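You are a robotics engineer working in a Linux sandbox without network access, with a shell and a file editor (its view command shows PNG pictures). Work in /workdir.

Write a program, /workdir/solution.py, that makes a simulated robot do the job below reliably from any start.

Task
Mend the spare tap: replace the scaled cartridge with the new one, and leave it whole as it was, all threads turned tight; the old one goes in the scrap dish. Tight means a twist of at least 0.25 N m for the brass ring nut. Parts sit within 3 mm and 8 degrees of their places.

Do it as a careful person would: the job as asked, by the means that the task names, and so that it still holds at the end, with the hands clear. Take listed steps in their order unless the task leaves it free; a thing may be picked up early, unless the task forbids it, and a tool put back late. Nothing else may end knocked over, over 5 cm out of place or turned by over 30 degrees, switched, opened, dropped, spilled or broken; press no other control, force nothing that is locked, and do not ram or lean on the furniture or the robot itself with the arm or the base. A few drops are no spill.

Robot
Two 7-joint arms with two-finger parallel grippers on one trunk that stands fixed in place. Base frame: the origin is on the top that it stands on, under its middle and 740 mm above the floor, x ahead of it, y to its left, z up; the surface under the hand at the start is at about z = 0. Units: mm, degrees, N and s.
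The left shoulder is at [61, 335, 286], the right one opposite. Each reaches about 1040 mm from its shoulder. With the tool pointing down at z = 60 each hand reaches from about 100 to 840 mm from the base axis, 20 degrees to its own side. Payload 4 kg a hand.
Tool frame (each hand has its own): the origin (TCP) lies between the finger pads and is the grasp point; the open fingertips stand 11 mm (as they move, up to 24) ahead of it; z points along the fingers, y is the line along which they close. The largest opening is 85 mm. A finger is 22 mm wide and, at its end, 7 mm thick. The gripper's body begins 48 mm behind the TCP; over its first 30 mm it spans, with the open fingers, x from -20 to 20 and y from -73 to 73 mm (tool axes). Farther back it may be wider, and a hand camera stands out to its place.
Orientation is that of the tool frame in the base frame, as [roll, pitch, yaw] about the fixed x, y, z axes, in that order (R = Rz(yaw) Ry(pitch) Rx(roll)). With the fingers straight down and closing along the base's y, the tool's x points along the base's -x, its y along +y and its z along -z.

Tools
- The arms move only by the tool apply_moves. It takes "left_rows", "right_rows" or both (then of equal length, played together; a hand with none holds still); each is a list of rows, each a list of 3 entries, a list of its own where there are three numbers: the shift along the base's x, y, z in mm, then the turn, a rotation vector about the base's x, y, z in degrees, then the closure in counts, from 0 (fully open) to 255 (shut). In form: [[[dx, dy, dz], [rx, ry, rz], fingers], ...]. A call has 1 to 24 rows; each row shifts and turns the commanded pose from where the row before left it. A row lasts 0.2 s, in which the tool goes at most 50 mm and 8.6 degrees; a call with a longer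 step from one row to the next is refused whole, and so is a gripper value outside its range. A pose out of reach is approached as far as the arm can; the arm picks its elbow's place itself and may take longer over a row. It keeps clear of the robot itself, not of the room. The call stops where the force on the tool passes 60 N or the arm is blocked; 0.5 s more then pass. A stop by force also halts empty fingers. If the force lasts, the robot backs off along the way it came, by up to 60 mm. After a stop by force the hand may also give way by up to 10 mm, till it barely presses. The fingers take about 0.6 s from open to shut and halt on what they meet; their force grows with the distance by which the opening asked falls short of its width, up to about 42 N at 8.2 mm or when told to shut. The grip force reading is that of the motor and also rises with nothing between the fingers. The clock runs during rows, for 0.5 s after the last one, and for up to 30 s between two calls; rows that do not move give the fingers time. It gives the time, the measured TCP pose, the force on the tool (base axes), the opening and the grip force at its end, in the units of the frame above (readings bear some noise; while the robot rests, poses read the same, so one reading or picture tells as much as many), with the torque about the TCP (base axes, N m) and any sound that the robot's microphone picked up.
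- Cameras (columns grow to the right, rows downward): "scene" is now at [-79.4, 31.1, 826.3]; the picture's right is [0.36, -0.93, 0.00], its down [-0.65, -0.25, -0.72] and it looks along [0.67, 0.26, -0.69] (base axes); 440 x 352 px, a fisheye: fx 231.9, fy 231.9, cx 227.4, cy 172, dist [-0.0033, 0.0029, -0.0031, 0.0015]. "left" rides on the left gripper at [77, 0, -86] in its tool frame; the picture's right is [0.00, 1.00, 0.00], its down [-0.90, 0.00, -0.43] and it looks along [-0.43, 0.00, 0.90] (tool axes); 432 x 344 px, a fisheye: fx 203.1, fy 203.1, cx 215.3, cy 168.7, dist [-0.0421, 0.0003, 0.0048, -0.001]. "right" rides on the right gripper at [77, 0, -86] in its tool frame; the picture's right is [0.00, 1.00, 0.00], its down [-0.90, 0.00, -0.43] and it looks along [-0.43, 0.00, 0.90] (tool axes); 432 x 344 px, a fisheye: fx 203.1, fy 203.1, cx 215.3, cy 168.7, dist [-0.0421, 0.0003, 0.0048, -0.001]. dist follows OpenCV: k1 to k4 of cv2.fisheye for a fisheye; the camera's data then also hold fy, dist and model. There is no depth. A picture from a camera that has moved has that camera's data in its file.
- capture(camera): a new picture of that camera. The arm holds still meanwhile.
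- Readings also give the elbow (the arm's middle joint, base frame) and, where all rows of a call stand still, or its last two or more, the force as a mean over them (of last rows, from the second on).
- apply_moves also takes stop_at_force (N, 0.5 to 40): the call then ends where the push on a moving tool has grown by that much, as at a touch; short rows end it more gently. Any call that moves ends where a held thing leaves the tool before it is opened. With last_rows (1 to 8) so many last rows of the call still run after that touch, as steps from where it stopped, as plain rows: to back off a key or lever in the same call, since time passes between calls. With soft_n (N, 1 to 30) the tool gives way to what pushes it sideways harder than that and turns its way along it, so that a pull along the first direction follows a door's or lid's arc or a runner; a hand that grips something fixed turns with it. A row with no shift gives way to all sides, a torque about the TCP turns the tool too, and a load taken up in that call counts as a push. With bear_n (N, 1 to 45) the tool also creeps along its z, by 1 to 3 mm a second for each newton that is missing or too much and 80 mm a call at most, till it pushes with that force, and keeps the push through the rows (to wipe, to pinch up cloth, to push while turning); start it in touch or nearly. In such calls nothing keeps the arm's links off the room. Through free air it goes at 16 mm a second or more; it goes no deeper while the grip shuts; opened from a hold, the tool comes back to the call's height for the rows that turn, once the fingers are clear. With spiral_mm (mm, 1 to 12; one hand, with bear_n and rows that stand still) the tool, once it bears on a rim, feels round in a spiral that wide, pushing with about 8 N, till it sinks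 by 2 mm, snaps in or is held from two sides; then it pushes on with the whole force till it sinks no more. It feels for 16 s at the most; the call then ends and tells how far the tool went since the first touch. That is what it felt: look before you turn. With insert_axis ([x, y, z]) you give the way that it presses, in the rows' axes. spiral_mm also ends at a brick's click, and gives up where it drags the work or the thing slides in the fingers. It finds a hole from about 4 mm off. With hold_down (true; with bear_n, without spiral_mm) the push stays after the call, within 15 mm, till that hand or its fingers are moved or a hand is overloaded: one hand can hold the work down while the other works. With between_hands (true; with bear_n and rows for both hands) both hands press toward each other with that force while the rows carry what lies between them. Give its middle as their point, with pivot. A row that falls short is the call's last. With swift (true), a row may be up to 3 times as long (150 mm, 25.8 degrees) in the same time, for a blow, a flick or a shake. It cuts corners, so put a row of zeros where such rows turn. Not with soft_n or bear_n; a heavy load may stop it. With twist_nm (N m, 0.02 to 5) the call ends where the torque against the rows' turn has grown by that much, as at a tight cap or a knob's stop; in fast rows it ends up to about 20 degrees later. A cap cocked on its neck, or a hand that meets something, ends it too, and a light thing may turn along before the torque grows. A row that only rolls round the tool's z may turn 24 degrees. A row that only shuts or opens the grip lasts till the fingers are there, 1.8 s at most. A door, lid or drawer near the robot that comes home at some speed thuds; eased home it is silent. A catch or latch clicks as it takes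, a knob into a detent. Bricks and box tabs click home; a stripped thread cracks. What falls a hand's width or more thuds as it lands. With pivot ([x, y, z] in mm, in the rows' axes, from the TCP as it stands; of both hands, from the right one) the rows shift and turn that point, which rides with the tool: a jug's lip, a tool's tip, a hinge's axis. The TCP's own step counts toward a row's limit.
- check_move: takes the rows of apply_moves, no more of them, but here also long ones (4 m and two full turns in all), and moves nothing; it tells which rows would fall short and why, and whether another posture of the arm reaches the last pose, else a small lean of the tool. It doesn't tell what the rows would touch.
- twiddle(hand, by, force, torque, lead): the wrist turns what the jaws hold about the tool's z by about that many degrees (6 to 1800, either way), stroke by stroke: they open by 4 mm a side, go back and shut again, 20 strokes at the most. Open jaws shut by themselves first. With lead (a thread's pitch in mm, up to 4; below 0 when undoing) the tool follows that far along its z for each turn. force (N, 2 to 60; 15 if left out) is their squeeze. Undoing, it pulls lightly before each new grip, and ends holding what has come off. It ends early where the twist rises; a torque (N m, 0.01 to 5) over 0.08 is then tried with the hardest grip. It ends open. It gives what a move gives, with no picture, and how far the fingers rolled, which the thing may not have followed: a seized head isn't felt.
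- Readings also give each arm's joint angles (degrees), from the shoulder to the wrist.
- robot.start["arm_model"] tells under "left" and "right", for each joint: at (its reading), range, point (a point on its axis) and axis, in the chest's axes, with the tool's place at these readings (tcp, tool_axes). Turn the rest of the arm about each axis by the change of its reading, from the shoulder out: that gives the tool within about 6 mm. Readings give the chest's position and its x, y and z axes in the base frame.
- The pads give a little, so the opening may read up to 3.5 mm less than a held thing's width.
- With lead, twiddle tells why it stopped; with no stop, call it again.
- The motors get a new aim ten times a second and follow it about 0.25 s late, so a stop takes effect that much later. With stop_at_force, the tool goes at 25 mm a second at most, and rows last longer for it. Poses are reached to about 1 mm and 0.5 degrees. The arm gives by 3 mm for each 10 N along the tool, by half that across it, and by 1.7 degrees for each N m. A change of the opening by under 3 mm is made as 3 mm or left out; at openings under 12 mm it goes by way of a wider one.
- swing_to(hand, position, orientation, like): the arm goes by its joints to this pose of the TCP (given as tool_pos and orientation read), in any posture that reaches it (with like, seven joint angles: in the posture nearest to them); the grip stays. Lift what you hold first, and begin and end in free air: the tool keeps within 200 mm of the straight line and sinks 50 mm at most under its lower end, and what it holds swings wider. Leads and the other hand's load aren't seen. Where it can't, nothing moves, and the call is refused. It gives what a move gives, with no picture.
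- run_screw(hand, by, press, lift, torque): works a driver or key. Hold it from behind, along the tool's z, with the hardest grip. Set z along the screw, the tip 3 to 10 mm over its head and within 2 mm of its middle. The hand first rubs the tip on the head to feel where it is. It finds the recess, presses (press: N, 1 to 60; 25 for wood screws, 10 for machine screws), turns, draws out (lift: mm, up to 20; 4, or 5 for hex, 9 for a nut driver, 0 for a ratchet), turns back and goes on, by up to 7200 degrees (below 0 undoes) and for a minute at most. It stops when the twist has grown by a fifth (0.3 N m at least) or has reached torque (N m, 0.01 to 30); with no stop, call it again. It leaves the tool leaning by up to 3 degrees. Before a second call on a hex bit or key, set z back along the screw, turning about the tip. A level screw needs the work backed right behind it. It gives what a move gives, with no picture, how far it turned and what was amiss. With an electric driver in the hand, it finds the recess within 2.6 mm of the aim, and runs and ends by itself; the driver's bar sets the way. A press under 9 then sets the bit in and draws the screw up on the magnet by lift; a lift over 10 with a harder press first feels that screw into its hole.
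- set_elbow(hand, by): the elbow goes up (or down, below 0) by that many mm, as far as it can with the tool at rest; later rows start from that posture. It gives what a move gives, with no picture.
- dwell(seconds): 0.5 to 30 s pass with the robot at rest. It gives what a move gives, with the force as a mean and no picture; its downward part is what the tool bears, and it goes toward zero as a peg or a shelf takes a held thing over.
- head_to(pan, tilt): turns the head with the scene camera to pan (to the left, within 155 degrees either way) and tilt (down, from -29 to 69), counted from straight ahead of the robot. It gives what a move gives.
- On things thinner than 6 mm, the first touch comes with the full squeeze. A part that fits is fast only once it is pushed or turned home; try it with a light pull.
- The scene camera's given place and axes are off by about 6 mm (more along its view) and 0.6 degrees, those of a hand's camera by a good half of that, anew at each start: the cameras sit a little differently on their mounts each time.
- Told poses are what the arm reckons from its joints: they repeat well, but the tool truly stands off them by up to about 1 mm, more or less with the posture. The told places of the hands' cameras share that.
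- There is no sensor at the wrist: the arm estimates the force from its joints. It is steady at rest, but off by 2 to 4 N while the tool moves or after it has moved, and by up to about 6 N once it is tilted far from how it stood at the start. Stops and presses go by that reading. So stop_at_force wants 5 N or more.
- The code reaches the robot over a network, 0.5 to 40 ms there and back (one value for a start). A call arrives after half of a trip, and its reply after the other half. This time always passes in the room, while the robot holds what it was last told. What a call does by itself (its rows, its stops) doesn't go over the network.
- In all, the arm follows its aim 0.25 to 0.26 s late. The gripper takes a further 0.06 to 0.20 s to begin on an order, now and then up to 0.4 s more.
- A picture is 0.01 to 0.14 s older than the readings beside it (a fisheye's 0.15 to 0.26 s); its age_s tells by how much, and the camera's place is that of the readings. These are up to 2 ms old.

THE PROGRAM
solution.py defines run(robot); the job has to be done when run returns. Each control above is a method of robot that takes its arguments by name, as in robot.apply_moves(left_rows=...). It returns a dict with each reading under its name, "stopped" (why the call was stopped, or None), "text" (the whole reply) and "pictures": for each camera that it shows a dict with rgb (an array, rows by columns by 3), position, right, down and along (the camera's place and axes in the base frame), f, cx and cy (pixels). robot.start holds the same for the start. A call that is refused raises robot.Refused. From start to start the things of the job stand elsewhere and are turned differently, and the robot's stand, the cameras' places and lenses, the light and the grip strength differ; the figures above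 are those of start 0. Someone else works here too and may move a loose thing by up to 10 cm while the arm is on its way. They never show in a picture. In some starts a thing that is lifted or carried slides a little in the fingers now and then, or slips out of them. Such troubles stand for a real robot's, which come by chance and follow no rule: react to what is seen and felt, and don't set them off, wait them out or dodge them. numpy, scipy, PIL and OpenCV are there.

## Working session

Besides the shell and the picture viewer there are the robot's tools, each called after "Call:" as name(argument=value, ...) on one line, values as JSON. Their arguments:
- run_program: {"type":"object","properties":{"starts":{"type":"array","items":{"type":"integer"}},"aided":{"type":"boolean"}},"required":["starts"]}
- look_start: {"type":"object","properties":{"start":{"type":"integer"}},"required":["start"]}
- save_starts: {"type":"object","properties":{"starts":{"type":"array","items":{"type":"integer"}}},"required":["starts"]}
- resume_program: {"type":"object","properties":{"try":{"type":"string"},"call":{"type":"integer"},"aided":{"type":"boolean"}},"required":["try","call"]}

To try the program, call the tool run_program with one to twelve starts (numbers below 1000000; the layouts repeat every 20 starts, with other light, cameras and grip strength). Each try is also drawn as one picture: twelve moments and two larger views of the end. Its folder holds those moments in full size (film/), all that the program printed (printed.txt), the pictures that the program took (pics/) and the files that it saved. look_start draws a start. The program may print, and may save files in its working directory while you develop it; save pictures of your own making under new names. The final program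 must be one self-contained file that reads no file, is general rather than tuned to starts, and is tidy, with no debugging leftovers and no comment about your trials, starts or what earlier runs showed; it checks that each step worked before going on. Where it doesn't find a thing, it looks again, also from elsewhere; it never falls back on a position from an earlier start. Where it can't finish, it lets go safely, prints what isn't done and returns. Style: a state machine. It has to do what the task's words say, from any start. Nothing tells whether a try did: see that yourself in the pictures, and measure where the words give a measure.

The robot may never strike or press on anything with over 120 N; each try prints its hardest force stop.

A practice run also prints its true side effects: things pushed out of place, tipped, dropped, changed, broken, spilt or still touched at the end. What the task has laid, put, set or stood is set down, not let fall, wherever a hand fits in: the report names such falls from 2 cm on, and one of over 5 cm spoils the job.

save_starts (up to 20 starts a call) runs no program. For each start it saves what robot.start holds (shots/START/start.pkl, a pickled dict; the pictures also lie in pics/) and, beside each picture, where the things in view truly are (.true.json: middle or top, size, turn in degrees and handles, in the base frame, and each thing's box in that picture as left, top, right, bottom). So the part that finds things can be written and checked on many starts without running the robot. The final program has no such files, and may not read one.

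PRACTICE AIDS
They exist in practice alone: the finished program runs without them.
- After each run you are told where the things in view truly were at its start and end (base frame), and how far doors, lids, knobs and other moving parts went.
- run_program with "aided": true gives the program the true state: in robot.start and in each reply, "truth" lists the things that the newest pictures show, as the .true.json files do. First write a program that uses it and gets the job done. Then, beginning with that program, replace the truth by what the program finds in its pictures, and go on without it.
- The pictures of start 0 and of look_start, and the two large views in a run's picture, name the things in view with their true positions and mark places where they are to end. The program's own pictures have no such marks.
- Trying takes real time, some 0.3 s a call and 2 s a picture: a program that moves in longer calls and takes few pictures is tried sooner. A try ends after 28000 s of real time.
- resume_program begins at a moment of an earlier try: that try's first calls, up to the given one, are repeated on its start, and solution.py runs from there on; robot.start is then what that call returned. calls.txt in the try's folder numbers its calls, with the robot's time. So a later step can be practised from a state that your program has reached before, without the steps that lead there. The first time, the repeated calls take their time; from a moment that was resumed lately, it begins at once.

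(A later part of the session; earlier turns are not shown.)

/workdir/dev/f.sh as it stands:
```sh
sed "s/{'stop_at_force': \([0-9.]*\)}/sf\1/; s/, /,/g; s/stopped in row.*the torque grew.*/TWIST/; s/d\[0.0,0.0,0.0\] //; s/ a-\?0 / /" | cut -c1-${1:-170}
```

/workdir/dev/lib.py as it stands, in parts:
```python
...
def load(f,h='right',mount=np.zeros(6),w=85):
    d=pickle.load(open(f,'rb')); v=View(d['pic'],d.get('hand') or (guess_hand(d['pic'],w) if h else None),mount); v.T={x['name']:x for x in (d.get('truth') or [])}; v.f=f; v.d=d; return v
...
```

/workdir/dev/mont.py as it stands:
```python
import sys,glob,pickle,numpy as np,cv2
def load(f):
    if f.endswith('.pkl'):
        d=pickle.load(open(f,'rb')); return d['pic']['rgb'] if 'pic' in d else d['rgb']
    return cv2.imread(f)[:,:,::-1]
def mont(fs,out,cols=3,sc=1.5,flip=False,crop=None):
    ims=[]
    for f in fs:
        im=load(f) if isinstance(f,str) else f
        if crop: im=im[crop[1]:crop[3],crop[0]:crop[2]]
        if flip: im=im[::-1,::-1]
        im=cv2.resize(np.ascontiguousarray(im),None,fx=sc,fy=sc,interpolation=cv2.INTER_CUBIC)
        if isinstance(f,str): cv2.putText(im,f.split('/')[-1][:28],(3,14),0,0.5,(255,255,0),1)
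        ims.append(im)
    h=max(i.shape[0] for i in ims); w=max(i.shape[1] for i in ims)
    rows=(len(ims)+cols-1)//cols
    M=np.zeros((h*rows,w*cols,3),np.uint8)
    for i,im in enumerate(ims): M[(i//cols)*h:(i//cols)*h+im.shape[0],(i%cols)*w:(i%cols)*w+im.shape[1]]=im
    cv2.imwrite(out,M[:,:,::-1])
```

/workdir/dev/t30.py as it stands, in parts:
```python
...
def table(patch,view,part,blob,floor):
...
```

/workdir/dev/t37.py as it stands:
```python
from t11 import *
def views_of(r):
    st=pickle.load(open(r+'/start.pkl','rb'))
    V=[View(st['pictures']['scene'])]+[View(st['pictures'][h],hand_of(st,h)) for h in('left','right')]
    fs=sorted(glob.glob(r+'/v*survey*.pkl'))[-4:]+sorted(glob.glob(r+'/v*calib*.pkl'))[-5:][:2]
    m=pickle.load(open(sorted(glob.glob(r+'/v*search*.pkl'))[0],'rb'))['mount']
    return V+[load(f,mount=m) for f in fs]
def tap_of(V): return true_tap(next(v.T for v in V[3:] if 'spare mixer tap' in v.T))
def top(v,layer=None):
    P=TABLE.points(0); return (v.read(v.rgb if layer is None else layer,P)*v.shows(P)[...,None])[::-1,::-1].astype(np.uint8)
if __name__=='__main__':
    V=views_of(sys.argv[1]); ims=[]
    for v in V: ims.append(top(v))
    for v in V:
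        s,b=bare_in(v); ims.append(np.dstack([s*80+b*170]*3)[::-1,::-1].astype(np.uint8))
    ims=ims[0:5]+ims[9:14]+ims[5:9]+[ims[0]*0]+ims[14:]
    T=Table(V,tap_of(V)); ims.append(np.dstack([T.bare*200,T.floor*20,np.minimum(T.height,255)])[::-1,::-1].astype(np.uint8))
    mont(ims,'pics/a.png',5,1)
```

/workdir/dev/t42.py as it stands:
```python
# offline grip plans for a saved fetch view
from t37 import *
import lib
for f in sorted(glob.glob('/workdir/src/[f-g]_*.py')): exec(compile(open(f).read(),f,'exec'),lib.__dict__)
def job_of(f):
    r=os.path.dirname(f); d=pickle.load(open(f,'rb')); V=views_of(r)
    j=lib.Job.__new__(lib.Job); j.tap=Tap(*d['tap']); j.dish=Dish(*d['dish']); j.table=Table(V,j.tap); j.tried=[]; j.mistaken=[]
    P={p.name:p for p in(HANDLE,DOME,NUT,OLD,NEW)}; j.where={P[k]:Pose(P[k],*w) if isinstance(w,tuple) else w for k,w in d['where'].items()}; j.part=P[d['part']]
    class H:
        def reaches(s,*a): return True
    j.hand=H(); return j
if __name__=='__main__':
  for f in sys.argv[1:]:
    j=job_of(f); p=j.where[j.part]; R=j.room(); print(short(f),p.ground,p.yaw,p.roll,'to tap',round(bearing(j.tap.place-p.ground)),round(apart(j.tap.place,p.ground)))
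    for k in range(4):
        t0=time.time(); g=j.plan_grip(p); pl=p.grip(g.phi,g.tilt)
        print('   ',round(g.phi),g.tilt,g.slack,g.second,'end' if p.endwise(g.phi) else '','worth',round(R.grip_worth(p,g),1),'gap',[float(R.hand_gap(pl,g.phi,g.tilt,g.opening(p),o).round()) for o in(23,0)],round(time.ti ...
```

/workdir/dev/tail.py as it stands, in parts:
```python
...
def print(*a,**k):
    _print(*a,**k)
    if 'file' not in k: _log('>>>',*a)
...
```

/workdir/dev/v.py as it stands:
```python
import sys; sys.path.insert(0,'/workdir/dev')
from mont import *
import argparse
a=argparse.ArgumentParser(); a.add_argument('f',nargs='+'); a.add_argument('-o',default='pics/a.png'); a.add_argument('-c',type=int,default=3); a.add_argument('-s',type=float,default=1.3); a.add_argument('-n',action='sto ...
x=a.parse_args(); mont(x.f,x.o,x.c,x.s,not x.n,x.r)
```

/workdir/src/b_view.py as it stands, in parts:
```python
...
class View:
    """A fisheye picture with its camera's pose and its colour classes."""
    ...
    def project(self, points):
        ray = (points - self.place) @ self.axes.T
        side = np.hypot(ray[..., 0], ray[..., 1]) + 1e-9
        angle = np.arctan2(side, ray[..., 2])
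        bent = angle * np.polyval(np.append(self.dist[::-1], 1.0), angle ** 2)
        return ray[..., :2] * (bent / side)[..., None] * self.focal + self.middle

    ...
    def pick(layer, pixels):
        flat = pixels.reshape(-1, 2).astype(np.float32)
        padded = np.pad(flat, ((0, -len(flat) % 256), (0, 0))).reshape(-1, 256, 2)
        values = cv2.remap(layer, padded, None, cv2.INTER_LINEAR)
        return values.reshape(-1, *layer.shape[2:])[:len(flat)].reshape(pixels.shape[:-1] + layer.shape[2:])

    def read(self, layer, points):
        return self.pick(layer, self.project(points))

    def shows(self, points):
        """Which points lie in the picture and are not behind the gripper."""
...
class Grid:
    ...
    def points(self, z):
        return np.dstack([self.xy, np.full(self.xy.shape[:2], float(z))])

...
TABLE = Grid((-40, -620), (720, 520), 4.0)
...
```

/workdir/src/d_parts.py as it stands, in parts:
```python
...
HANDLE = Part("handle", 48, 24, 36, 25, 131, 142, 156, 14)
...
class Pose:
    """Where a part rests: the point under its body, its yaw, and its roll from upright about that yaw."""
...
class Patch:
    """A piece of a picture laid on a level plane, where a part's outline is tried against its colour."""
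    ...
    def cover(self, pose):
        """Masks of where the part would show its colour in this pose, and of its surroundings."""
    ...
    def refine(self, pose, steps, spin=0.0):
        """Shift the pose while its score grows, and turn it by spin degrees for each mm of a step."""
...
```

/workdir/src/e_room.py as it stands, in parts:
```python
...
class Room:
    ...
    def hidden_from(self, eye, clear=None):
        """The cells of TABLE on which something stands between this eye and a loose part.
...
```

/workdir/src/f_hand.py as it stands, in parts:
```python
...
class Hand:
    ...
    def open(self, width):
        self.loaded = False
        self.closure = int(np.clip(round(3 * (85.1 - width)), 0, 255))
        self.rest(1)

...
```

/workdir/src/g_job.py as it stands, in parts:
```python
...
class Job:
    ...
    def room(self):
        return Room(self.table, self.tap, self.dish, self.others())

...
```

Call:
resume_program(try="032_start351", call=581, aided=true)

```text
start 351: the program ran to its end; ended at 1614 s after 354 calls; force stops 0; side effects: none; picture: runs/033_start351/film.png
truly, at the start (base frame, mm): spare mixer tap middle [271.0, 34.0, 52.0], turned -57.0 degrees; new cartridge middle [481.0, 168.0, 17.0], turned 62.0 degrees; chrome dome cover middle [252.0, 63.0, 111.0], turned -57.0 degrees; mixer handle middle [271.0, 34.0, 149.0], turned -57.0 degrees; scrap dish top [330.0, -275.0, 4.0], turned -84.0 degrees; cartridge board middle [401.0, 263.0, 4.0], turned -114.0 degrees; spare tap leaflet middle [614.0, 16.0, 133.0], turned -91.0 degrees
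truly, at the end (base frame, mm): spare mixer tap middle [271.0, 34.0, 52.0], turned -57.0 degrees; new cartridge middle [252.0, 63.0, 113.0], turned 115.0 degrees; chrome dome cover middle [252.0, 63.0, 111.0], turned 34.0 degrees; mixer handle middle [203.0, -47.0, 19.0], turned -76.0 degrees; scaled cartridge middle [333.0, -275.0, 37.0], turned -167.0 degrees; scrap dish top [330.0, -275.0, 4.0], turned -84.0 degrees; spare tap leaflet middle [614.0, 16.0, 133.0], turned -91.0 degrees; cartridge board middle [401.0, 263.0, 4.0], turned -114.0 degrees
fetch (handle): it cannot be drawn clear
fetch (handle): it cannot be drawn clear
fetch (handle): it cannot be drawn clear
fetch (handle): it cannot be drawn clear
fetch (handle): the fingers did not close on it
fetch (handle): the fingers cannot get round it
fetch (handle): it is out of reach
fetch (handle): the fingers did not close on it
fetch (handle): the fingers did not close on it
fetch (handle): it is out of reach
fetch (handle): it is out of reach
Not done: the handle is not found.
real 2383 calls 354
```

```bash
cd /workdir && cat runs/033_start351/log.txt | bash dev/f.sh 210 | head -50; grep -E ">>>|GRIP|DRAG|TRUE" runs/033_start351/log.txt | uniq | cut -c1-130 | sed -n 8,70p
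```

```text
1 973 recover:handle g159  p [248.1,55.5,214.5] F [-0.7,-0.9,-0.4] Tz 0.12 w 32.0 j [37,27,-39,48]  
2 975 recover:handle d[0.0,0.0,135.5] g159  p [248.4,54.9,351.2] F [-1.3,1.2,-1.2] Tz -0.05 w 32.0 j [36,20,-41,53]  
3 980.1 SWING right [350.3,-135.1,440.3] [32.4,5.3,-1.6,76.4,0.3,98.3,145.9] None
4 982 search:handle g0  p [350.3,-135.0,440.1] F [-0.8,-0.5,-0.5] Tz 0.04 w 85.0 j [32,5,-2,146]  
5 984 search:handle d[-20.3,-95.0,-90.1] a-60 g0  p [329.1,-230.8,349.6] F [0.6,0.5,0.4] Tz 0.16 w 85.0 j [24,-4,4,100]  
   TRUE handle [248.0,-13.0,24.0] yaw -58.0 tilt 174
   FOUND handle [([270.1,-48.8,12.0],120,180,0.48),([275.3,-54.2,8.0],120,180,0.46),([248.4,-20.6,12.0],122,270,0.43)] 4.7s
7 991 search:handle d[0.5,138.5,-11.8] a-66 g0  p [329.8,-91.8,337.6] F [1.2,-0.7,0.7] Tz 0.08 w 85.0 j [36,7,-6,12]  
8 994 search:handle d[0.4,92.3,-7.8] a-44 g0  p [331.3,0.2,330.7] F [1.0,-0.7,-0.1] Tz 0.09 w 85.0 j [50,16,0,-40]  
   TRUE handle [248.0,-13.0,24.0] yaw -58.0 tilt 174
   FOUND handle [([167.7,-220.8,0.0],-150,90,0.19),([278.4,-46.2,12.0],20,270,0.12),([82.7,122.5,0.0],164,270,0.11)] 3.1s
10 1002 search:handle d[-81.3,-0.2,19.3] a160 g0  p [249.3,0.5,350.1] F [1.7,1.4,-1.0] Tz 0.14 w 85.0 j [37,12,-29,104]  
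   TRUE handle [248.0,-13.0,24.0] yaw -58.0 tilt 174
   FOUND handle [([229.2,16.9,12.0],-58,180,0.69),([262.0,-37.6,12.0],-50,270,0.42),([518.1,142.3,0.0],-104,270,0.41)] 4.4s
   GRIP 442 -10.0 30.0 None  worth -21.7 tried 0
   DRAG (array([227., 14., 60.]),array([-42.,-42.,  0.]),49,np.float64(-10.0))
14 1008 drag_clear:handle g0  p [249.3,0.5,350.0] F [1.7,1.4,-1.0] Tz 0.14 w 85.0 j [37,12,-29,104]  
16 1012 drag_clear:handle d[-22.8,13.3,-135.0] a-120 g0  p [227.3,14.2,216.0] F [-0.2,-0.1,1.0] Tz 0.12 w 85.0 j [55,17,-12,-19]  
17 1013 drag_clear:handle d[-0.8,-0.4,-1.0] g0  p [226.5,14.2,215.5] F [0.4,-0.9,-0.2] Tz -0.03 w 85.0 j [56,10,-12,-23]  
   TRUE handle [248.0,-13.0,24.0] yaw -58.0 tilt 174
   FOUND handle [([229.2,15.1,12.0],-58,180,0.49),([229.9,15.2,12.0],-58,180,0.47),([273.1,-34.9,12.0],157,90,0.43)] 5.7s
19 1020 drag_clear:handle g255  p [226.5,14.2,215.3] F [0.4,-1.1,-0.1] Tz -0.02 w 0.0 j [56,10,-12,-23]  
20 1022 drag_clear:handle d[0.0,-1.8,0.0] g255  p [226.6,12.0,215.1] F [-0.4,-0.9,1.3] Tz 0.06 w 0.0 j [56,10,-12,-23]  
21 1027 drag_clear:handle d[0.0,0.0,-117.0] g255 sf7.0 p [226.5,11.9,97.5] F [0.6,-0.4,2.1] Tz 0.14 w 0.0 j [62,24,-5,-30]  
22 1029 drag_clear:handle d[0.0,0.0,-58.5] g255 sf7.0 p [226.0,11.4,64.0] F [-0.2,-0.2,3.8] Tz 0.12 w 0.0 j [65,28,-2,-32] STOP 
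23 1030 drag_clear:handle d[0.0,0.0,-24.4] g255 sf7.0 p [225.9,11.5,64.0] F [0.4,0.0,1.7] Tz 0.14 w 0.0 j [65,28,-2,-32] STOP 
24 1034 drag_clear:handle d[-42.4,-42.4,0.0] g255 {'bear_n': 8} p [186.7,-28.1,47.7] F [1.8,0.5,1.3] Tz 0.2 w 0.0 j [74,28,4,-37]  
25 1036 drag_clear:handle d[0.0,0.0,167.3] g255  p [186.7,-28.2,215.6] F [1.1,1.3,0.2] Tz 0.14 w 0.0 j [64,3,-7,-25]  
26 1037 drag_clear:handle g0  p [186.7,-28.1,215.5] F [1.1,1.3,0.0] Tz 0.15 w 85.0 j [64,3,-7,-25]  
   TRUE handle [249.0,-12.0,24.0] yaw -54.0 tilt 174
   FOUND handle [([230.3,16.3,12.0],-55,180,0.55),([58.1,19.0,0.0],155,90,0.47),([227.9,16.5,12.0],68,180,0.41)] 5.2s
>>> fetch (handle): it cannot be drawn clear
28 1043 recover:handle g0  p [186.7,-28.1,215.5] F [1.1,1.4,0.1] Tz 0.14 w 85.0 j [64,3,-7,-25]  
   GRIP 445 -10.0 30.0 None  worth -21.7 tried 0
   DRAG (array([227., 18., 60.]),array([-42.,-42.,  0.]),-26,np.float64(-10.0))
31 1044 drag_clear:handle g0  p [186.7,-28.1,215.5] F [1.0,1.3,0.1] Tz 0.14 w 85.0 j [64,3,-7,-25]  
33 1045 drag_clear:handle g0  p [186.3,-28.0,215.1] F [-0.5,0.3,-0.4] Tz 0.03 w 85.0 j [62,9,-6,-18]  
35 1048 drag_clear:handle d[40.3,46.1,-0.1] a-75 g0  p [227.2,18.7,215.1] F [0.1,-1.0,0.4] Tz 0.2 w 85.0 j [69,16,6,-88]  
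36 1049 drag_clear:handle d[-0.6,-0.6,-0.1] g0  p [226.5,18.0,215.4] F [0.2,2.1,-0.9] Tz -0.07 w 85.0 j [78,17,7,-102]  
   TRUE handle [249.0,-12.0,24.0] yaw -54.0 tilt 174
   FOUND handle [([227.8,15.1,12.0],-54,180,0.8),([276.2,-38.1,12.0],-41,270,0.41),([248.6,-3.4,12.0],-60,180,0.34)] 3.7s
38 1054 drag_clear:handle g255  p [226.5,18.0,215.3] F [0.2,2.1,-0.9] Tz -0.06 w 0.0 j [78,17,7,-101]  
39 1056 drag_clear:handle d[-2.5,-1.2,0.0] g255  p [224.3,17.1,215.2] F [0.3,2.9,-0.1] Tz 0.1 w 0.0 j [78,17,7,-102]  
40 1059 drag_clear:handle d[0.0,0.0,-117.0] g255 sf7.0 p [223.8,16.6,156.9] F [-1.1,-1.1,-0.5] Tz 0.12 w 0.0 j [78,22,7,-104] STOP 
41 1062 drag_clear:handle d[0.0,0.0,-117.3] g255 sf7.0 p [223.8,17.4,102.5] F [-0.4,-1.8,2.1] Tz 0.18 w 0.0 j [78,28,7,-105] STOP 
42 1063 drag_clear:handle d[0.0,0.0,-62.9] g255 sf7.0 p [223.9,16.9,101.8] F [0.6,0.5,1.2] Tz 0.2 w 0.0 j [78,28,8,-106] STOP 
43 1066 drag_clear:handle d[-42.4,-42.4,0.0] g255 {'bear_n': 8} p [186.6,-28.0,71.3] F [-1.6,0.1,1.0] Tz 0.23 w 0.0 j [83,28,9,-112]  
44 1068 drag_clear:handle d[0.0,0.0,143.7] g255  p [186.6,-28.0,214.5] F [-0.5,-0.2,-1.5] Tz 0.01 w 0.0 j [83,10,8,-107]  
45 1070 drag_clear:handle g0  p [186.6,-28.0,214.4] F [-0.3,-0.2,-1.5] Tz 0.01 w 84.6 j [83,11,8,-107]  
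   TRUE handle [249.0,-12.0,24.0] yaw -54.0 tilt 174
   DRAG (array([227.,  18.,  60.]), array([-42., -42.,   0.]), -26, np.float64(-10.0))
   TRUE handle [249.0, -12.0, 24.0] yaw -54.0 tilt 174
>>> fetch (handle): it cannot be drawn clear
   GRIP 468 -10.0 30.0 None  worth -22.2 tried 0
   DRAG (array([227.,  11.,  60.]), array([-52., -30.,   0.]), 79, np.float64(-10.0))
   TRUE handle [249.0, -12.0, 24.0] yaw -54.0 tilt 174
   TRUE handle [248.0, -14.0, 24.0] yaw -52.0 tilt 174
   GRIP 495 10.0 30.0 None end worth -27.9 tried 0
   DRAG (array([260., -36.,  84.]), array([-52., -30.,   0.]), 41, np.float64(-10.0))
   TRUE handle [248.0, -14.0, 24.0] yaw -52.0 tilt 174
   GRIP 475 -10.0 30.0 None end worth -26.5 tried 0
   DRAG (array([223.,   6.,  84.]), array([-42., -42.,   0.]), 49, np.float64(-10.0))
   TRUE handle [248.0, -14.0, 24.0] yaw -52.0 tilt 174
>>> fetch (handle): it cannot be drawn clear
   GRIP 450 10.0 30.0 None  worth -24.5 tried 0
   DRAG (array([224.,   8.,  60.]), array([-42., -42.,   0.]), 49, np.float64(-10.0))
   TRUE handle [248.0, -14.0, 24.0] yaw -52.0 tilt 174
   TRUE handle [250.0, -12.0, 24.0] yaw -48.0 tilt 174
>>> fetch (handle): it cannot be drawn clear
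   GRIP 453 10.0 30.0 None  worth -24.5 tried 0
   DRAG (array([224.,  10.,  60.]), array([-52., -30.,   0.]), 50, np.float64(-10.0))
   TRUE handle [250.0, -12.0, 24.0] yaw -48.0 tilt 174
   TRUE handle [210.0, -39.0, 19.0] yaw -76.0 tilt 136
   GRIP 459 -10.0 10.0 None  worth -2.2 tried 0
   TRUE handle [210.0, -39.0, 19.0] yaw -76.0 tilt 136
>>> fetch (handle): the fingers did not close on it
   TRUE handle [204.0, -45.0, 19.0] yaw -85.0 tilt 90
   GRIP 480 -10.0 30.0 None end worth -6.3 tried 1
   DRAG None
   TRUE handle [204.0, -45.0, 19.0] yaw -85.0 tilt 90
   GRIP 452 -10.0 30.0 None end worth -16.1 tried 1
   DRAG None
   TRUE handle [204.0, -45.0, 19.0] yaw -85.0 tilt 90
   GRIP 480 -10.0 30.0 None end worth -15.1 tried 1
   DRAG None
   TRUE handle [204.0, -45.0, 19.0] yaw -85.0 tilt 90
   GRIP 451 -10.0 30.0 None end worth -16.0 tried 1
   DRAG None
   TRUE handle [204.0, -45.0, 19.0] yaw -85.0 tilt 90
   GRIP 481 -40.0 30.0 None end worth -10.6 tried 1
   DRAG None
   TRUE handle [204.0, -45.0, 19.0] yaw -85.0 tilt 90
   GRIP 455 -10.0 30.0 None end worth -7.5 tried 1
   DRAG None
   TRUE handle [204.0, -45.0, 19.0] yaw -85.0 tilt 90
>>> fetch (handle): the fingers cannot get round it
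   TRUE handle [204.0, -45.0, 19.0] yaw -85.0 tilt 90
   GRIP None worth -inf tried 1
   DRAG None
>>> fetch (handle): it is out of reach
   TRUE handle [204.0, -45.0, 19.0] yaw -85.0 tilt 90
   GRIP 338 0.0 30.0 0.0 end worth 34.2 tried 1
   TRUE handle [204.0, -45.0, 19.0] yaw -85.0 tilt 90
>>> fetch (handle): the fingers did not close on it
   TRUE handle [204.0, -45.0, 19.0] yaw -85.0 tilt 90
   GRIP 294 0.0 30.0 0.0  worth 22.7 tried 2
   TRUE handle [204.0, -45.0, 19.0] yaw -85.0 tilt 90
>>> fetch (handle): the fingers did not close on it
   TRUE handle [203.0, -47.0, 19.0] yaw -76.0 tilt 90
   GRIP 39 -30.0 30.0 None  worth -48.7 tried 3
   DRAG None
>>> fetch (handle): it is out of reach
   TRUE handle [203.0, -47.0, 19.0] yaw -76.0 tilt 90
```

```bash
cd /workdir && n=$(grep -n "tilt 136" runs/033_start351/log.txt | head -1 | cut -d: -f1); tail -n +$n runs/033_start351/log.txt | grep -v -E "CHECK|TRUE" | bash dev/f.sh 150 | head -75 | grep -v -E "recover|g[0-9]+  p.*w [0-9.]+ j.*XXX"; ls runs/033_start351/*.pkl | sed 's/.*\///' | tr '\n' ' ' | cut -c1-1500
```

```text
   FOUND handle [([194.6,-9.1,0.0],-61,180,0.43),([194.8,-9.1,0.0],-60,180,0.43),([66.3,-9.3,8.0],135,90,0.43)] 3.6s
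   GRIP 459 -10.0 10.0 None  worth -2.2 tried 0
132 1227 fetch:handle g81  p [168.7,-17.6,215.1] F [2.0,0.8,0.7] Tz 0.17 w 58.5 j [77,4,3,-28]  
134 1228 fetch:handle g81  p [168.7,-17.7,214.8] F [0.9,0.0,0.7] Tz 0.14 w 58.5 j [74,9,4,-20]  
136 1230 fetch:handle d[25.9,8.6,0.2] a49 g81  p [195.3,-9.2,214.9] F [-1.6,1.1,0.8] Tz 0.11 w 58.5 j [65,12,-3,31]  
137 1231 fetch:handle d[-0.7,0.1,0.1] g81  p [194.2,-8.7,215.5] F [0.5,0.5,-1.1] Tz -0.03 w 58.5 j [59,6,-3,42]  
   FOUND handle [([195.8,-9.7,0.0],-62,180,0.64),([195.6,-8.1,0.0],-64,180,0.64),([196.3,-8.2,0.0],-64,180,0.64)] 3.1s
139 1235 fetch:handle d[2.0,-3.7,0.0] a-1 g81  p [196.4,-13.0,215.6] F [0.7,0.6,-0.4] Tz 0.19 w 58.5 j [58,6,-3,41]  
140 1240 fetch:handle d[0.0,0.0,-119.6] g81 sf7.0 p [196.2,-13.0,94.9] F [1.2,-0.5,0.7] Tz 0.23 w 58.5 j [58,22,-4,48]  
141 1242 fetch:handle d[0.0,0.0,-15.0] g81 sf7.0 p [196.5,-12.3,80.1] F [-0.6,-0.9,-0.6] Tz 0.05 w 58.5 j [57,24,-5,49]  
   FOUND handle [([195.7,-7.4,0.0],-65,180,0.53),([196.4,-8.5,0.0],-65,180,0.53),([196.0,-7.8,0.0],-65,180,0.53)] 3.5s
143 1246 fetch:handle d[-0.6,2.2,0.0] a-3 g81  p [195.5,-10.2,80.1] F [1.3,-1.7,0.5] Tz 0.23 w 58.5 j [59,24,-4,47]  
144 1249 fetch:handle d[0.0,0.0,-52.6] g81 sf7.0 p [195.9,-10.3,33.1] F [1.5,-1.0,2.3] Tz 0.18 w 58.5 j [56,32,-7,48] STOP 
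145 1250 fetch:handle d[0.0,0.0,-5.6] g81 sf7.0 p [195.5,-10.3,32.8] F [-0.8,-0.9,2.1] Tz 0.01 w 58.5 j [57,32,-7,48] STOP 
   FOUND handle [([196.0,-10.5,0.0],-65,180,0.52),([195.7,-9.3,0.0],-65,180,0.52),([199.5,-6.3,0.0],-75,270,0.49)] 2.7s
147 1254 fetch:handle g255  p [195.3,-10.7,35.4] F [-2.7,-1.1,7.1] Tz 0.09 w 25.0 j [57,32,-6,48]  
>>> fetch (handle): the fingers did not close on it
150 1259 search:handle g0  p [195.3,-10.8,211.6] F [1.1,0.2,-1.3] Tz 0.05 w 85.0 j [61,6,-1,38]  
151 1259 search:handle d[0.0,0.0,3.4] g0  p [195.3,-10.8,214.8] F [0.0,-1.5,-2.1] Tz -0.07 w 85.0 j [61,6,-1,38]  
153 1260 search:handle g0  p [196.1,-10.5,215.2] F [1.3,-1.3,-1.7] Tz 0.13 w 85.0 j [66,12,-1,27]  
154 1264 search:handle d[53.9,10.5,134.8] a75 g0  p [249.9,0.6,350.5] F [-0.9,0.7,-0.6] Tz 0.06 w 85.0 j [56,10,-5,109]  
   FOUND handle [([195.9,-11.3,0.0],-85,270,0.53),([197.1,-14.7,0.0],-73,180,0.45),([518.1,143.5,0.0],-104,270,0.41)] 2.8s
156 1272 search:handle d[80.1,-0.6,-20.5] a-160 g0  p [329.4,0.4,330.3] F [0.2,-1.6,0.5] Tz 0.08 w 85.0 j [64,16,18,-35]  
   FOUND handle [([195.5,-9.5,0.0],-88,270,0.53),([195.9,-10.0,0.0],-88,270,0.53),([222.9,-76.3,0.0],120,0,0.36)] 2.9s
158 1280 search:handle d[0.6,189.6,-0.3] a160 g0  p [328.7,189.6,330.2] F [-0.4,-1.5,2.1] Tz 0.12 w 85.0 j [57,41,-14,103]  
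   FOUND handle [([193.7,-13.8,0.0],-60,90,0.56),([503.1,138.1,0.0],60,270,0.43),([518.8,199.0,0.0],-105,270,0.4)] 2.8s
160 1286 search:handle d[1.3,-419.6,19.8] a-50 g0  p [329.3,-229.4,350.2] F [0.3,0.8,-0.6] Tz -0.02 w 85.0 j [24,-3,4,99]  
   FOUND handle [([204.5,-36.3,0.0],-60,90,0.42),([216.1,-65.4,0.0],120,90,0.37),([289.3,-511.7,8.0],-77,270,0.29)] 2.6s
   GRIP 480 -10.0 30.0 None end worth -6.3 tried 1
   DRAG None
163 1290 fetch:handle g93  p [329.4,-229.2,350.1] F [0.3,0.6,-0.6] Tz -0.03 w 53.8 j [24,-3,4,99]  
165 1293 fetch:handle d[-101.8,161.5,-101.3] g93  p [228.3,-67.8,248.8] F [-1.1,0.3,-1.2] Tz 0.15 w 53.8 j [42,5,-17,61]  
166 1294 fetch:handle d[-33.9,53.8,-33.8] g93  p [194.6,-13.9,215.3] F [2.7,-1.5,0.9] Tz 0.23 w 53.8 j [50,12,-20,47]  
167 1296 fetch:handle d[-0.9,0.1,-0.3] g93  p [192.5,-14.1,214.5] F [-0.4,0.6,0.8] Tz 0.06 w 53.8 j [40,9,-21,63]  
   FOUND handle [([198.1,-10.0,0.0],-88,270,0.71),([202.4,-15.4,0.0],-73,180,0.5),([57.8,3.8,0.0],135,90,0.36)] 3.0s
   GRIP 452 -10.0 30.0 None end worth -16.1 tried 1
   DRAG None
170 1299 fetch:handle g93  p [192.7,-14.1,214.6] F [-0.6,0.5,0.8] Tz 0.03 w 53.8 j [40,9,-21,63]  
172 1300 fetch:handle g93  p [192.9,-14.2,214.9] F [0.4,-0.4,1.6] Tz 0.28 w 53.8 j [52,12,-18,48]  
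174 1302 fetch:handle d[5.2,4.2,0.1] a-28 g93  p [197.7,-10.3,214.4] F [-0.8,0.6,0.5] Tz 0.2 w 53.8 j [55,12,-14,21]  
175 1303 fetch:handle d[0.4,0.3,0.6] g93  p [198.9,-9.8,215.4] F [-0.3,-1.4,-0.7] Tz 0.19 w 53.8 j [49,7,-14,33]  
   FOUND handle [([195.6,-15.0,0.0],-60,90,0.66),([196.5,-17.7,0.0],-75,180,0.45),([210.7,-79.9,0.0],105,180,0.33)] 2.8s
   GRIP 480 -10.0 30.0 None end worth -15.1 tried 1
   DRAG None
178 1307 fetch:handle g93  p [198.8,-9.8,215.3] F [-0.3,-1.4,-0.7] Tz 0.18 w 53.8 j [49,7,-14,33]  
180 1308 fetch:handle g93  p [199.0,-10.4,215.6] F [0.8,-1.3,-0.8] Tz 0.09 w 53.8 j [54,12,-14,23]  
182 1309 fetch:handle d[-3.4,-4.6,-0.6] a27 g93  p [195.4,-14.8,215.2] F [0.0,-0.7,-0.2] Tz 0.08 w 53.8 j [50,12,-19,48]  
183 1310 fetch:handle d[0.2,-0.2,-0.2] g93  p [195.7,-14.3,215.2] F [0.7,-2.6,-1.8] Tz 0.02 w 53.8 j [41,9,-20,64]  
   FOUND handle [([195.6,-11.2,0.0],-60,90,0.65),([198.6,-16.0,0.0],-70,180,0.41),([215.3,-81.9,0.0],105,180,0.34)] 2.9s
185 1315 fetch:handle d[1.4,0.4,0.0] g93  p [196.8,-14.6,214.8] F [-0.3,-2.3,-2.2] Tz -0.03 w 53.8 j [41,9,-20,64]  
186 1320 fetch:handle d[0.0,0.0,-116.9] g93 sf7.0 p [196.3,-14.6,96.5] F [1.8,-0.6,2.5] Tz 0.23 w 53.8 j [45,24,-17,63]  
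187 1321 fetch:handle d[0.0,0.0,-4.9] g93 sf7.0 p [196.6,-14.3,92.2] F [1.4,-1.0,2.4] Tz 0.27 w 53.8 j [46,24,-17,63]  
   FOUND handle [([199.4,-6.8,0.0],-89,270,0.71),([200.8,-12.7,0.0],-89,270,0.69),([47.8,9.8,0.0],-119,180,0.46)] 3.1s
189 1325 fetch:handle d[0.0,0.0,122.8] g93  p [196.2,-15.3,215.4] F [-0.1,0.6,-0.7] Tz 0.09 w 53.8 j [41,9,-20,64]  
   GRIP 451 -10.0 30.0 None end worth -16.0 tried 1
   DRAG None
191 1326 fetch:handle g93  p [196.2,-15.1,215.2] F [-0.1,0.6,-0.3] Tz 0.13 w 53.8 j [41,9,-20,64]  
193 1327 fetch:handle g93  p [196.7,-14.6,214.8] F [-0.7,0.3,-0.5] Tz 0.02 w 53.8 j [50,12,-20,48]  
195 1328 fetch:handle d[2.7,7.8,0.2] a-29 g93  p [199.5,-6.6,215.2] F [-0.9,0.1,0.4] Tz 0.09 w 53.8 j [53,13,-16,20]  
196 1330 fetch:handle d[-0.1,-0.2,-0.2] g93  p [199.4,-7.0,215.1] F [0.8,0.6,1.4] Tz -0.1 w 53.8 j [48,7,-16,30]  
   FOUND handle [([193.2,-11.2,0.0],-59,90,0.66),([194.5,-12.6,0.0],-60,90,0.65),([197.7,-15.2,0.0],-75,180,0.41)] 3.5s
   GRIP 481 -40.0 30.0 None end worth -10.6 tried 1
   DRAG None
199 1334 fetch:handle g93  p [199.4,-7.0,215.1] F [0.9,0.6,1.5] Tz -0.1 w 53.8 j [48,7,-16,30]  
201 1335 fetch:handle g93  p [199.3,-7.7,215.1] F [0.8,-0.4,-0.2] Tz 0.17 w 53.8 j [53,13,-16,20]  
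203 1337 fetch:handle d[-6.1,-3.5,-0.1] a30 g93  p [193.7,-10.3,214.6] F [-0.5,-1.2,-0.7] Tz 0.23 w 53.8 j [49,13,-22,47]  
204 1338 fetch:handle d[-0.3,-0.5,0.2] g93  p [193.1,-10.8,215.9] F [0.5,0.4,1.3] Tz 0.31 w 53.8 j [24,9,-29,82]  
205 1339 fetch:handle d[-0.2,-0.3,0.1] g93  p [192.8,-11.5,215.8] F [1.2,0.1,0.7] Tz 0.06 w 53.8 j [4,12,-40,107]  
206 1340 fetch:handle d[-0.1,-0.2,0.1] g93  p [192.4,-11.7,215.5] F [1.7,0.3,1.7] Tz 0.22 w 53.8 j [-4,16,-43,118]  
   FOUND handle [([193.2,-13.6,0.0],-58,90,0.61),([56.2,-1.3,0.0],133,90,0.42),([210.6,-49.7,0.0],-69,90,0.4)] 2.9s
208 1344 fetch:handle d[6.9,-11.5,0.0] a1 g93  p [199.4,-23.2,215.7] F [0.3,0.3,0.8] Tz 0.21 w 53.8 j [-6,16,-42,119]  
209 1349 fetch:handle d[0.0,0.0,-117.8] g93 sf7.0 p [199.6,-23.4,97.4] F [0.1,0.8,0.7] Tz 0.07 w 53.8 j [-3,42,-45,136]  
210 1350 fetch:handle d[0.0,0.0,-4.9] g93 sf7.0 p [199.4,-23.1,93.1] F [0.2,0.8,2.5] Tz 0.31 w 53.8 j [-4,43,-46,136]  
v006_search_handle.pkl v009_search_handle.pkl v011_search_handle.pkl v018_drag_clear_handle.pkl v027_drag_clear_handle.pkl v037_drag_clear_handle.pkl v046_drag_clear_handle.pkl v057_drag_clear_handle.pkl v066_drag_clear_handle.pkl v075_drag_clear_handle.pkl v084_drag_clear_handle.pkl v091_drag_clear_handle.pkl v101_drag_clear_handle.pkl v110_drag_clear_handle.pkl v121_drag_clear_handle.pkl v130_drag_clear_handle.pkl v138_fetch_handle.pkl v142_fetch_handle.pkl v146_fetch_handle.pkl v155_search_handle.pkl v157_search_handle.pkl v159_search_handle.pkl v161_search_handle.pkl v168_fetch_handle.pkl v176_fetch_handle.pkl v184_fetch_handle.pkl v188_fetch_handle.pkl v197_fetch_handle.pkl v207_fetch_handle.pkl v211_fetch_handle.pkl v222_fetch_handle.pkl v228_search_handle.pkl v231_search_handle.pkl v233_search_handle.pkl v235_search_handle.pkl v269_search_handle.pkl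 v271_search_handle.pkl v273_search_handle.pkl v275_search_handle.pkl v281_fetch_handle.pkl v285_fetch_handle.pkl v288_fetch_handle.pkl v296_search_handle.pkl v299_search_handle.pkl v301_search_handle.pkl v303_search_handle.pkl v308_fetch_handle.pkl v312_fetch_handle.pkl v315_fetch_handle.pkl v323_search_handle.pkl v325_search_handle.pkl v327_search_handle.pkl v330_search_handle.pkl v337_search_handle.pkl v340_search_handle.pkl v342_search_handle.pkl v344_search_handle.pkl v351_drag_clear_handle.pkl 
```

```bash
cd /workdir && rm pics/a.png; python3 dev/v.py runs/033_start351/v{142,155,168,176,188,211,222,288}_*.pkl -c 4 -s 1.6 -r 90 30 340 290;  n=$(grep -n "^210 " runs/033_start351/log.txt | head -1 | cut -d: -f1); tail -n +$n runs/033_start351/log.txt | grep -v -E "TRUE" | bash dev/f.sh 210 | head -34 | cut -c1-230
```

```text
210 1350 fetch:handle d[0.0,0.0,-4.9] g93 sf7.0 p [199.4,-23.1,93.1] F [0.2,0.8,2.5] Tz 0.31 w 53.8 j [-4,43,-46,136]  
   FOUND handle [([195.7,-11.7,0.0],-85,270,0.68),([196.4,-12.2,0.0],-85,270,0.67),([48.1,-7.3,0.0],120,180,0.47)] 3.1s
212 1355 fetch:handle d[0.0,0.0,121.9] g93  p [199.6,-23.8,215.3] F [0.6,0.4,-1.6] Tz 0.16 w 53.8 j [-6,16,-42,120]  
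   GRIP 455 -10.0 30.0 None end worth -7.5 tried 1
   DRAG None
214 1356 fetch:handle g93  p [199.4,-23.7,215.0] F [0.5,0.0,-1.1] Tz 0.14 w 53.8 j [-6,16,-42,120]  
216 1356 fetch:handle g93  p [199.7,-23.5,215.3] F [-0.6,-0.3,-0.7] Tz -0.01 w 53.8 j [9,10,-36,98]  
217 1357 fetch:handle g93  p [199.3,-23.6,215.0] F [0.9,1.5,-2.2] Tz 0.14 w 53.8 j [30,8,-27,73]  
218 1358 fetch:handle g93  p [199.7,-23.9,215.5] F [0.7,-2.8,0.6] Tz 0.01 w 53.8 j [46,12,-23,50]  
220 1360 fetch:handle d[-4.0,12.2,-0.5] a-27 g93  p [195.6,-11.7,214.9] F [1.3,-1.7,-1.4] Tz 0.14 w 53.8 j [50,13,-19,24]  
221 1361 fetch:handle d[0.1,-0.0,0.1] g93  p [195.6,-12.0,214.5] F [1.0,1.0,-0.5] Tz 0.07 w 53.8 j [44,7,-20,34]  
   FOUND handle [([192.7,-14.2,0.0],-58,90,0.66),([194.1,-15.3,0.0],-59,90,0.51),([212.4,-79.2,0.0],105,180,0.34)] 2.7s
>>> fetch (handle): the fingers cannot get round it
223 1365 recover:handle g46  p [195.7,-11.5,214.5] F [1.2,0.7,-1.7] Tz 0.07 w 69.8 j [44,7,-20,34]  
224 1366 recover:handle d[0.0,0.0,135.5] g46  p [195.3,-12.0,350.9] F [0.8,-0.1,-1.2] Tz 0.07 w 69.8 j [42,-1,-19,35]  
225 1372.8 SWING right [350.3,-134.6,439.3] [31.4,5.4,-2.3,76.6,-0.1,98.1,146.2] None
226 1374 search:handle g0  p [350.5,-134.6,440.5] F [-0.1,1.4,-0.2] Tz 0.12 w 85.0 j [32,6,-2,146]  
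227 1376 search:handle d[-20.5,-95.4,-90.5] a-60 g0  p [329.5,-230.8,349.0] F [0.7,1.0,0.6] Tz 0.18 w 85.0 j [24,-3,4,100]  
   FOUND handle [([206.4,-29.1,0.0],-90,270,0.43),([221.7,-83.8,0.0],120,90,0.42),([610.7,-333.5,0.0],-32,90,0.15)] 2.3s
229 1381 search:handle d[0.3,138.5,-11.4] a-66 g0  p [329.2,-91.5,337.1] F [-1.9,-0.7,-0.7] Tz 0.05 w 85.0 j [36,7,-7,11]  
230 1383 search:handle d[0.2,92.3,-7.6] a-44 g0  p [329.0,0.6,329.9] F [-1.0,-1.7,-0.8] Tz 0.07 w 85.0 j [50,16,-1,-41]  
   FOUND handle [([197.1,-10.6,0.0],-88,270,0.53),([196.7,-10.7,0.0],-88,270,0.53),([222.9,-75.1,0.0],120,0,0.35)] 3.0s
232 1392 search:handle d[-79.0,-0.6,20.1] a160 g0  p [250.7,0.9,349.7] F [1.2,-0.6,0.3] Tz 0.0 w 85.0 j [36,12,-30,104]  
   FOUND handle [([194.6,-11.9,0.0],-59,90,0.5),([518.8,142.0,0.0],-105,270,0.41),([71.6,-264.1,0.0],-136,90,0.4)] 2.9s
234 1397 search:handle d[79.3,189.1,-19.7] g0  p [329.2,189.6,329.3] F [-2.4,-1.4,-1.4] Tz 0.14 w 85.0 j [54,42,-24,100]  
   FOUND handle [([193.7,-13.8,0.0],-60,90,0.55),([83.7,-267.4,0.0],-75,180,0.47),([496.7,-19.5,8.0],90,90,0.44)] 2.8s
236   CHECK right hand would fall short: row 3,4,5,6,7,8,9 (row 3: the arm would meet the robot's body; short by 49.0 mm and 10.0 degrees; no clear posture reaches the last pose from here)
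237   CHECK right hand would fall short: row 3,4,5,6,7,8,9 (row 3: the arm would meet the robot's body; short by 69.0 mm and 3.0 degrees; no clear posture reaches the last pose from here)
238   CHECK right hand would fall short: row 3,4,5,6,7,8,9 (row 3: the arm would meet the robot's body; short by 64.0 mm and 24.0 degrees; no clear posture reaches the last pose from here)
239   CHECK right hand would fall short: row 3,4,5,6,7,8,9 (row 3: the arm would meet the robot's body; short by 66.0 mm and 6.0 degrees; no clear posture reaches the last pose from here)
240   CHECK right hand would fall short: row 3,4,5,6,7,8,9 (row 3: the arm would meet the robot's body; short by 28.0 mm and 6.0 degrees; no clear posture reaches the last pose from here; it does with the t
241   CHECK right hand would fall short: row 3,4,5,6,7,8,9 (row 3: the arm would meet the robot's body; short by 67.0 mm and 13.0 degrees; no clear posture reaches the last pose from here)
242   CHECK right hand would fall short: row 3,4,5,6,7,8,9 (row 3: the arm would meet the robot's body; short by 44.0 mm and 7.0 degrees; no clear posture reaches the last pose from here)
243   CHECK right hand would fall short: row 3,4,5,6,7,8,9 (row 3: the arm would meet the robot's body; short by 66.0 mm and 3.0 degrees; no clear posture reaches the last pose from here)
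```

View /workdir/pics/a.png

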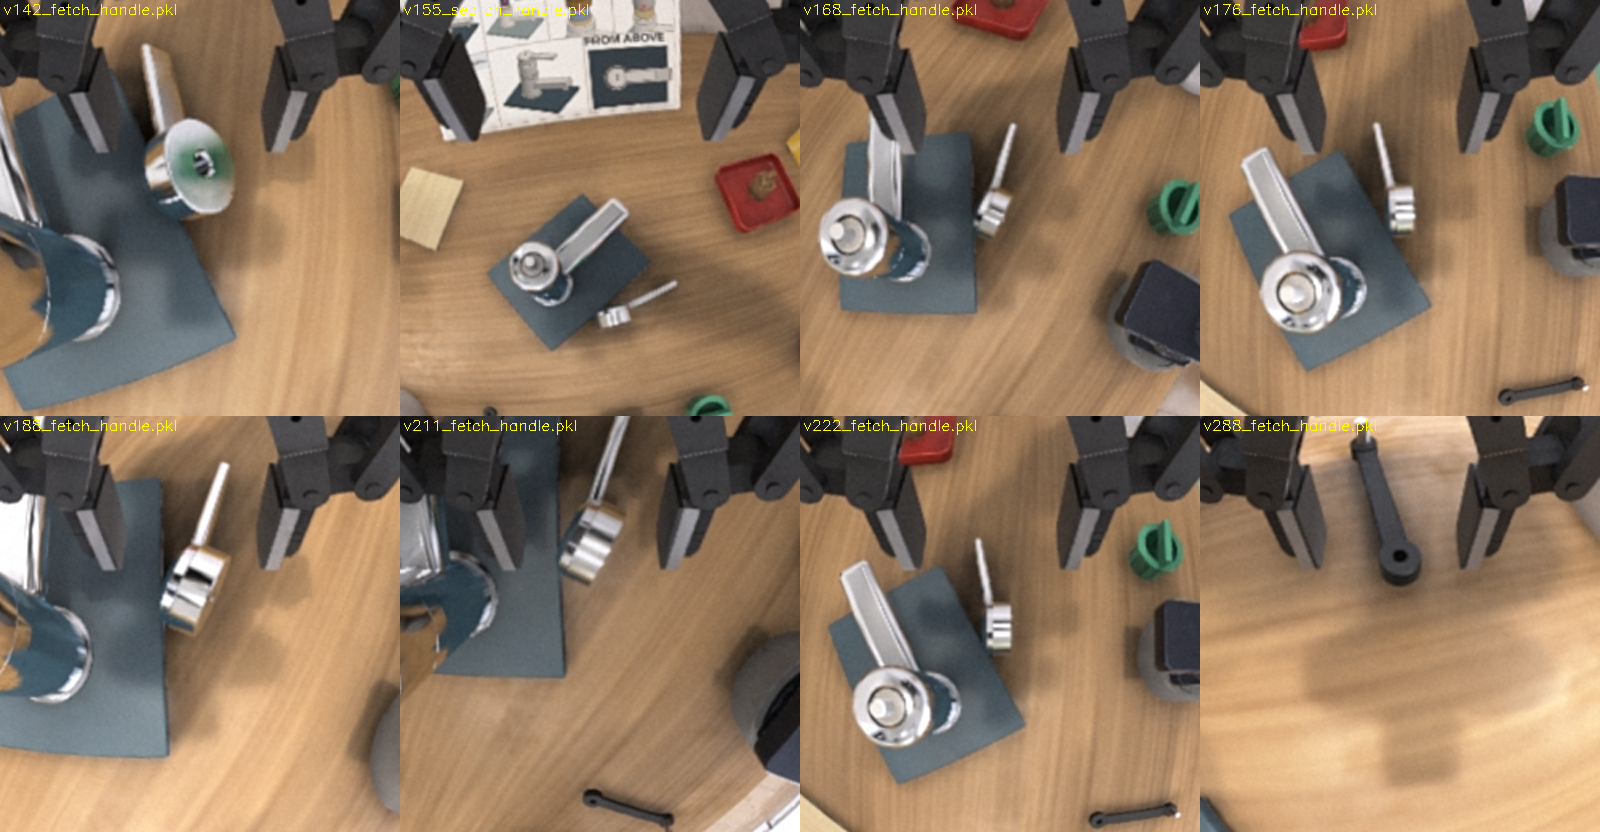

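```bash
cd /workdir && cat > dev/t48.py <<'E'
from t42 import *
ims=[]
fl=job_of('runs/032_start351/v580_search_handle.pkl')
for n in sys.argv[1:]:
    f=glob.glob(f'runs/033_start351/v{n}_*.pkl')[0]; d=pickle.load(open(f,'rb')); v=View(d['pic'],d['hand'],d['mount'])
    hid=fl.room().hidden_from(v.place); g=np.array([196.,-11,0]); P=Patch(v,HANDLE,g,hid,fl.table.floor)
    pts=P.grid.points(20); im=v.pick(v.rgb,v.project(pts)); row=[im]
    for yaw,roll in((-85,270),(-60,90)):
        q=P.refine(Pose(HANDLE,g,yaw,roll),(5,2.5,1.2,.6),2.); c,a=P.cover(q); print(n,q.ground,q.yaw,q.roll,round(q.score,2),cv2.mean(P.inside,c)[0],cv2.mean(P.outside,a)[0])
        row.append(np.dstack([c*255,a*100,P.shown*255]))
    ims.append(np.vstack([x[70:150,20:140] for x in row]).astype(np.uint8))
cv2.imwrite('pics/a.png',cv2.resize(np.hstack(ims)[:,:,::-1],None,fx=3.5,fy=3.5,interpolation=cv2.INTER_NEAREST))
E
export PYTHONPATH=dev:$PYTHONPATH; rm pics/a.png; python3 dev/t48.py 168 176 188 222
```

```text
168 [196.  -11.6   0. ] -85.0 270 0.57 0.8474128807689301 0.09457975514082961
168 [196.  -12.2   0. ] -60.0 90 0.51 0.8434625475347005 0.14373036493916977
176 [194.8 -10.4   0. ] -85.0 270 0.63 0.9696691596930918 0.11100330381931127
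176 [196. -16.   0.] -60.0 90 0.52 0.8221830556954741 0.12388195462310361
188 [196.   -9.8   0. ] -85.0 270 0.55 0.7047012421610833 0.027624322013619453
188 [196.6 -12.2   0. ] -60.0 90 0.52 0.7328846757592428 0.06799754993040333
222 [194.8  -9.2   0. ] -85.0 270 0.6 0.967362649674174 0.1285115718964149
222 [194.2 -13.6   0. ] -58.8 90 0.52 0.842833259050701 0.136228192249853
```

View /workdir/pics/a.png

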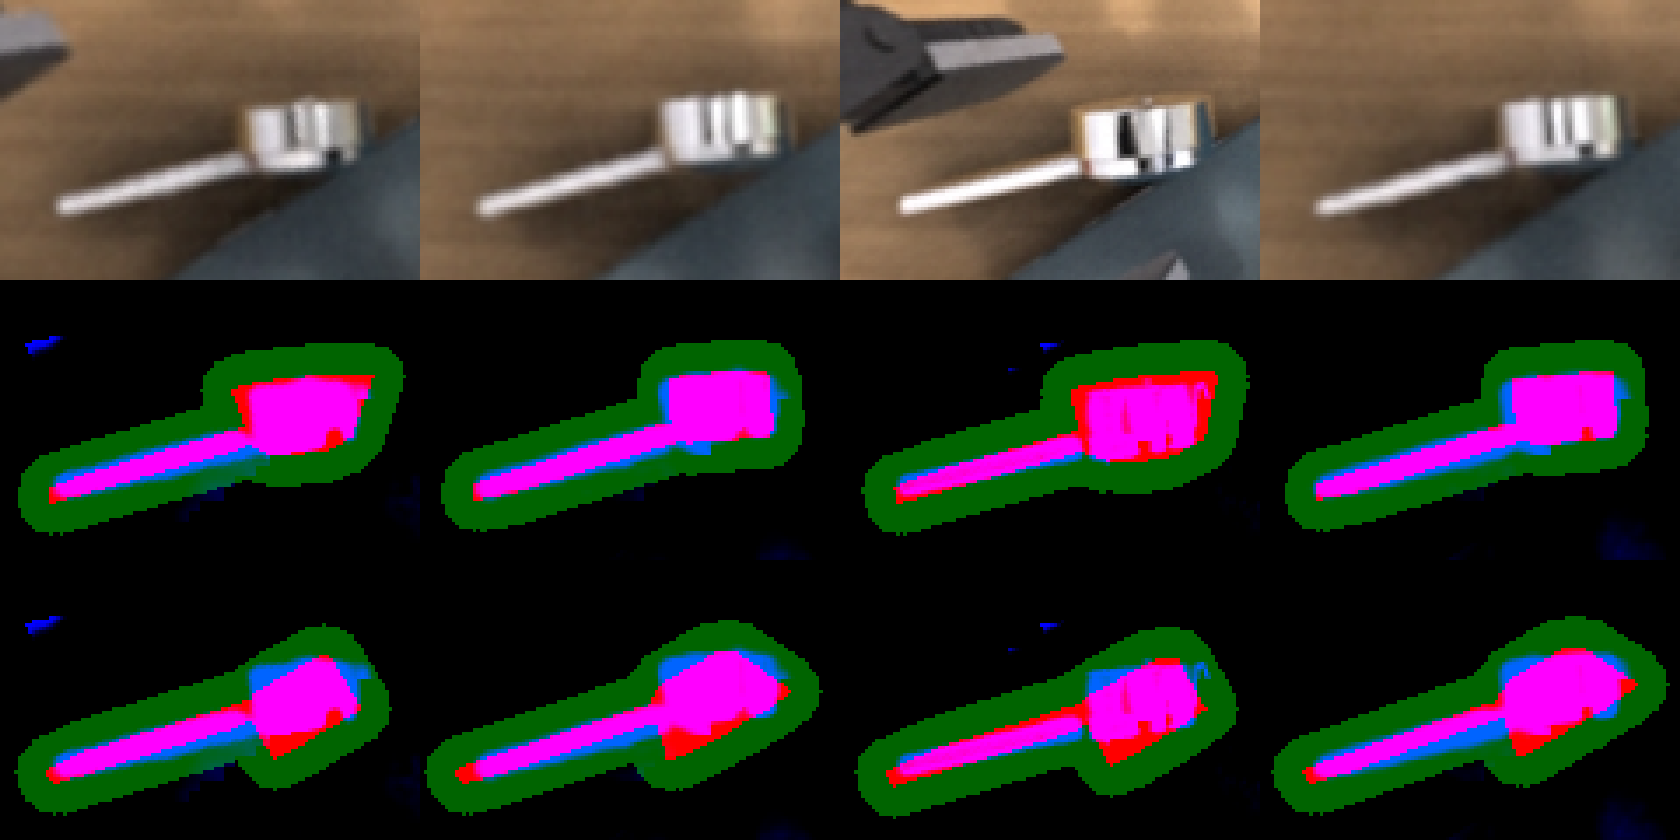

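```bash
cd /workdir && cat > dev/t49.py <<'E'
from t42 import *
j=job_of('runs/032_start351/v580_search_handle.pkl'); ims=[]
for n in sys.argv[1:]:
    f=glob.glob(f'runs/033_start351/v{n}_*.pkl')[0]; d=pickle.load(open(f,'rb')); v=View(d['pic'],d['hand'],d['mount'])
    hid=j.room().hidden_from(v.place); P=TABLE.points(20); im=v.read(v.rgb,P)*v.shows(P)[...,None]
    im[hid]=im[hid]*[1,.7,.7]; im[j.table.height>=60]*=[.7,.7,1]
    ims.append(im[::-1,::-1].astype(np.uint8))
mont(ims,'pics/a.png',2,2.6)
E
export PYTHONPATH=dev:$PYTHONPATH; rm pics/a.png; python3 dev/t49.py 228 231 233 235
```

```text
(no output)
```

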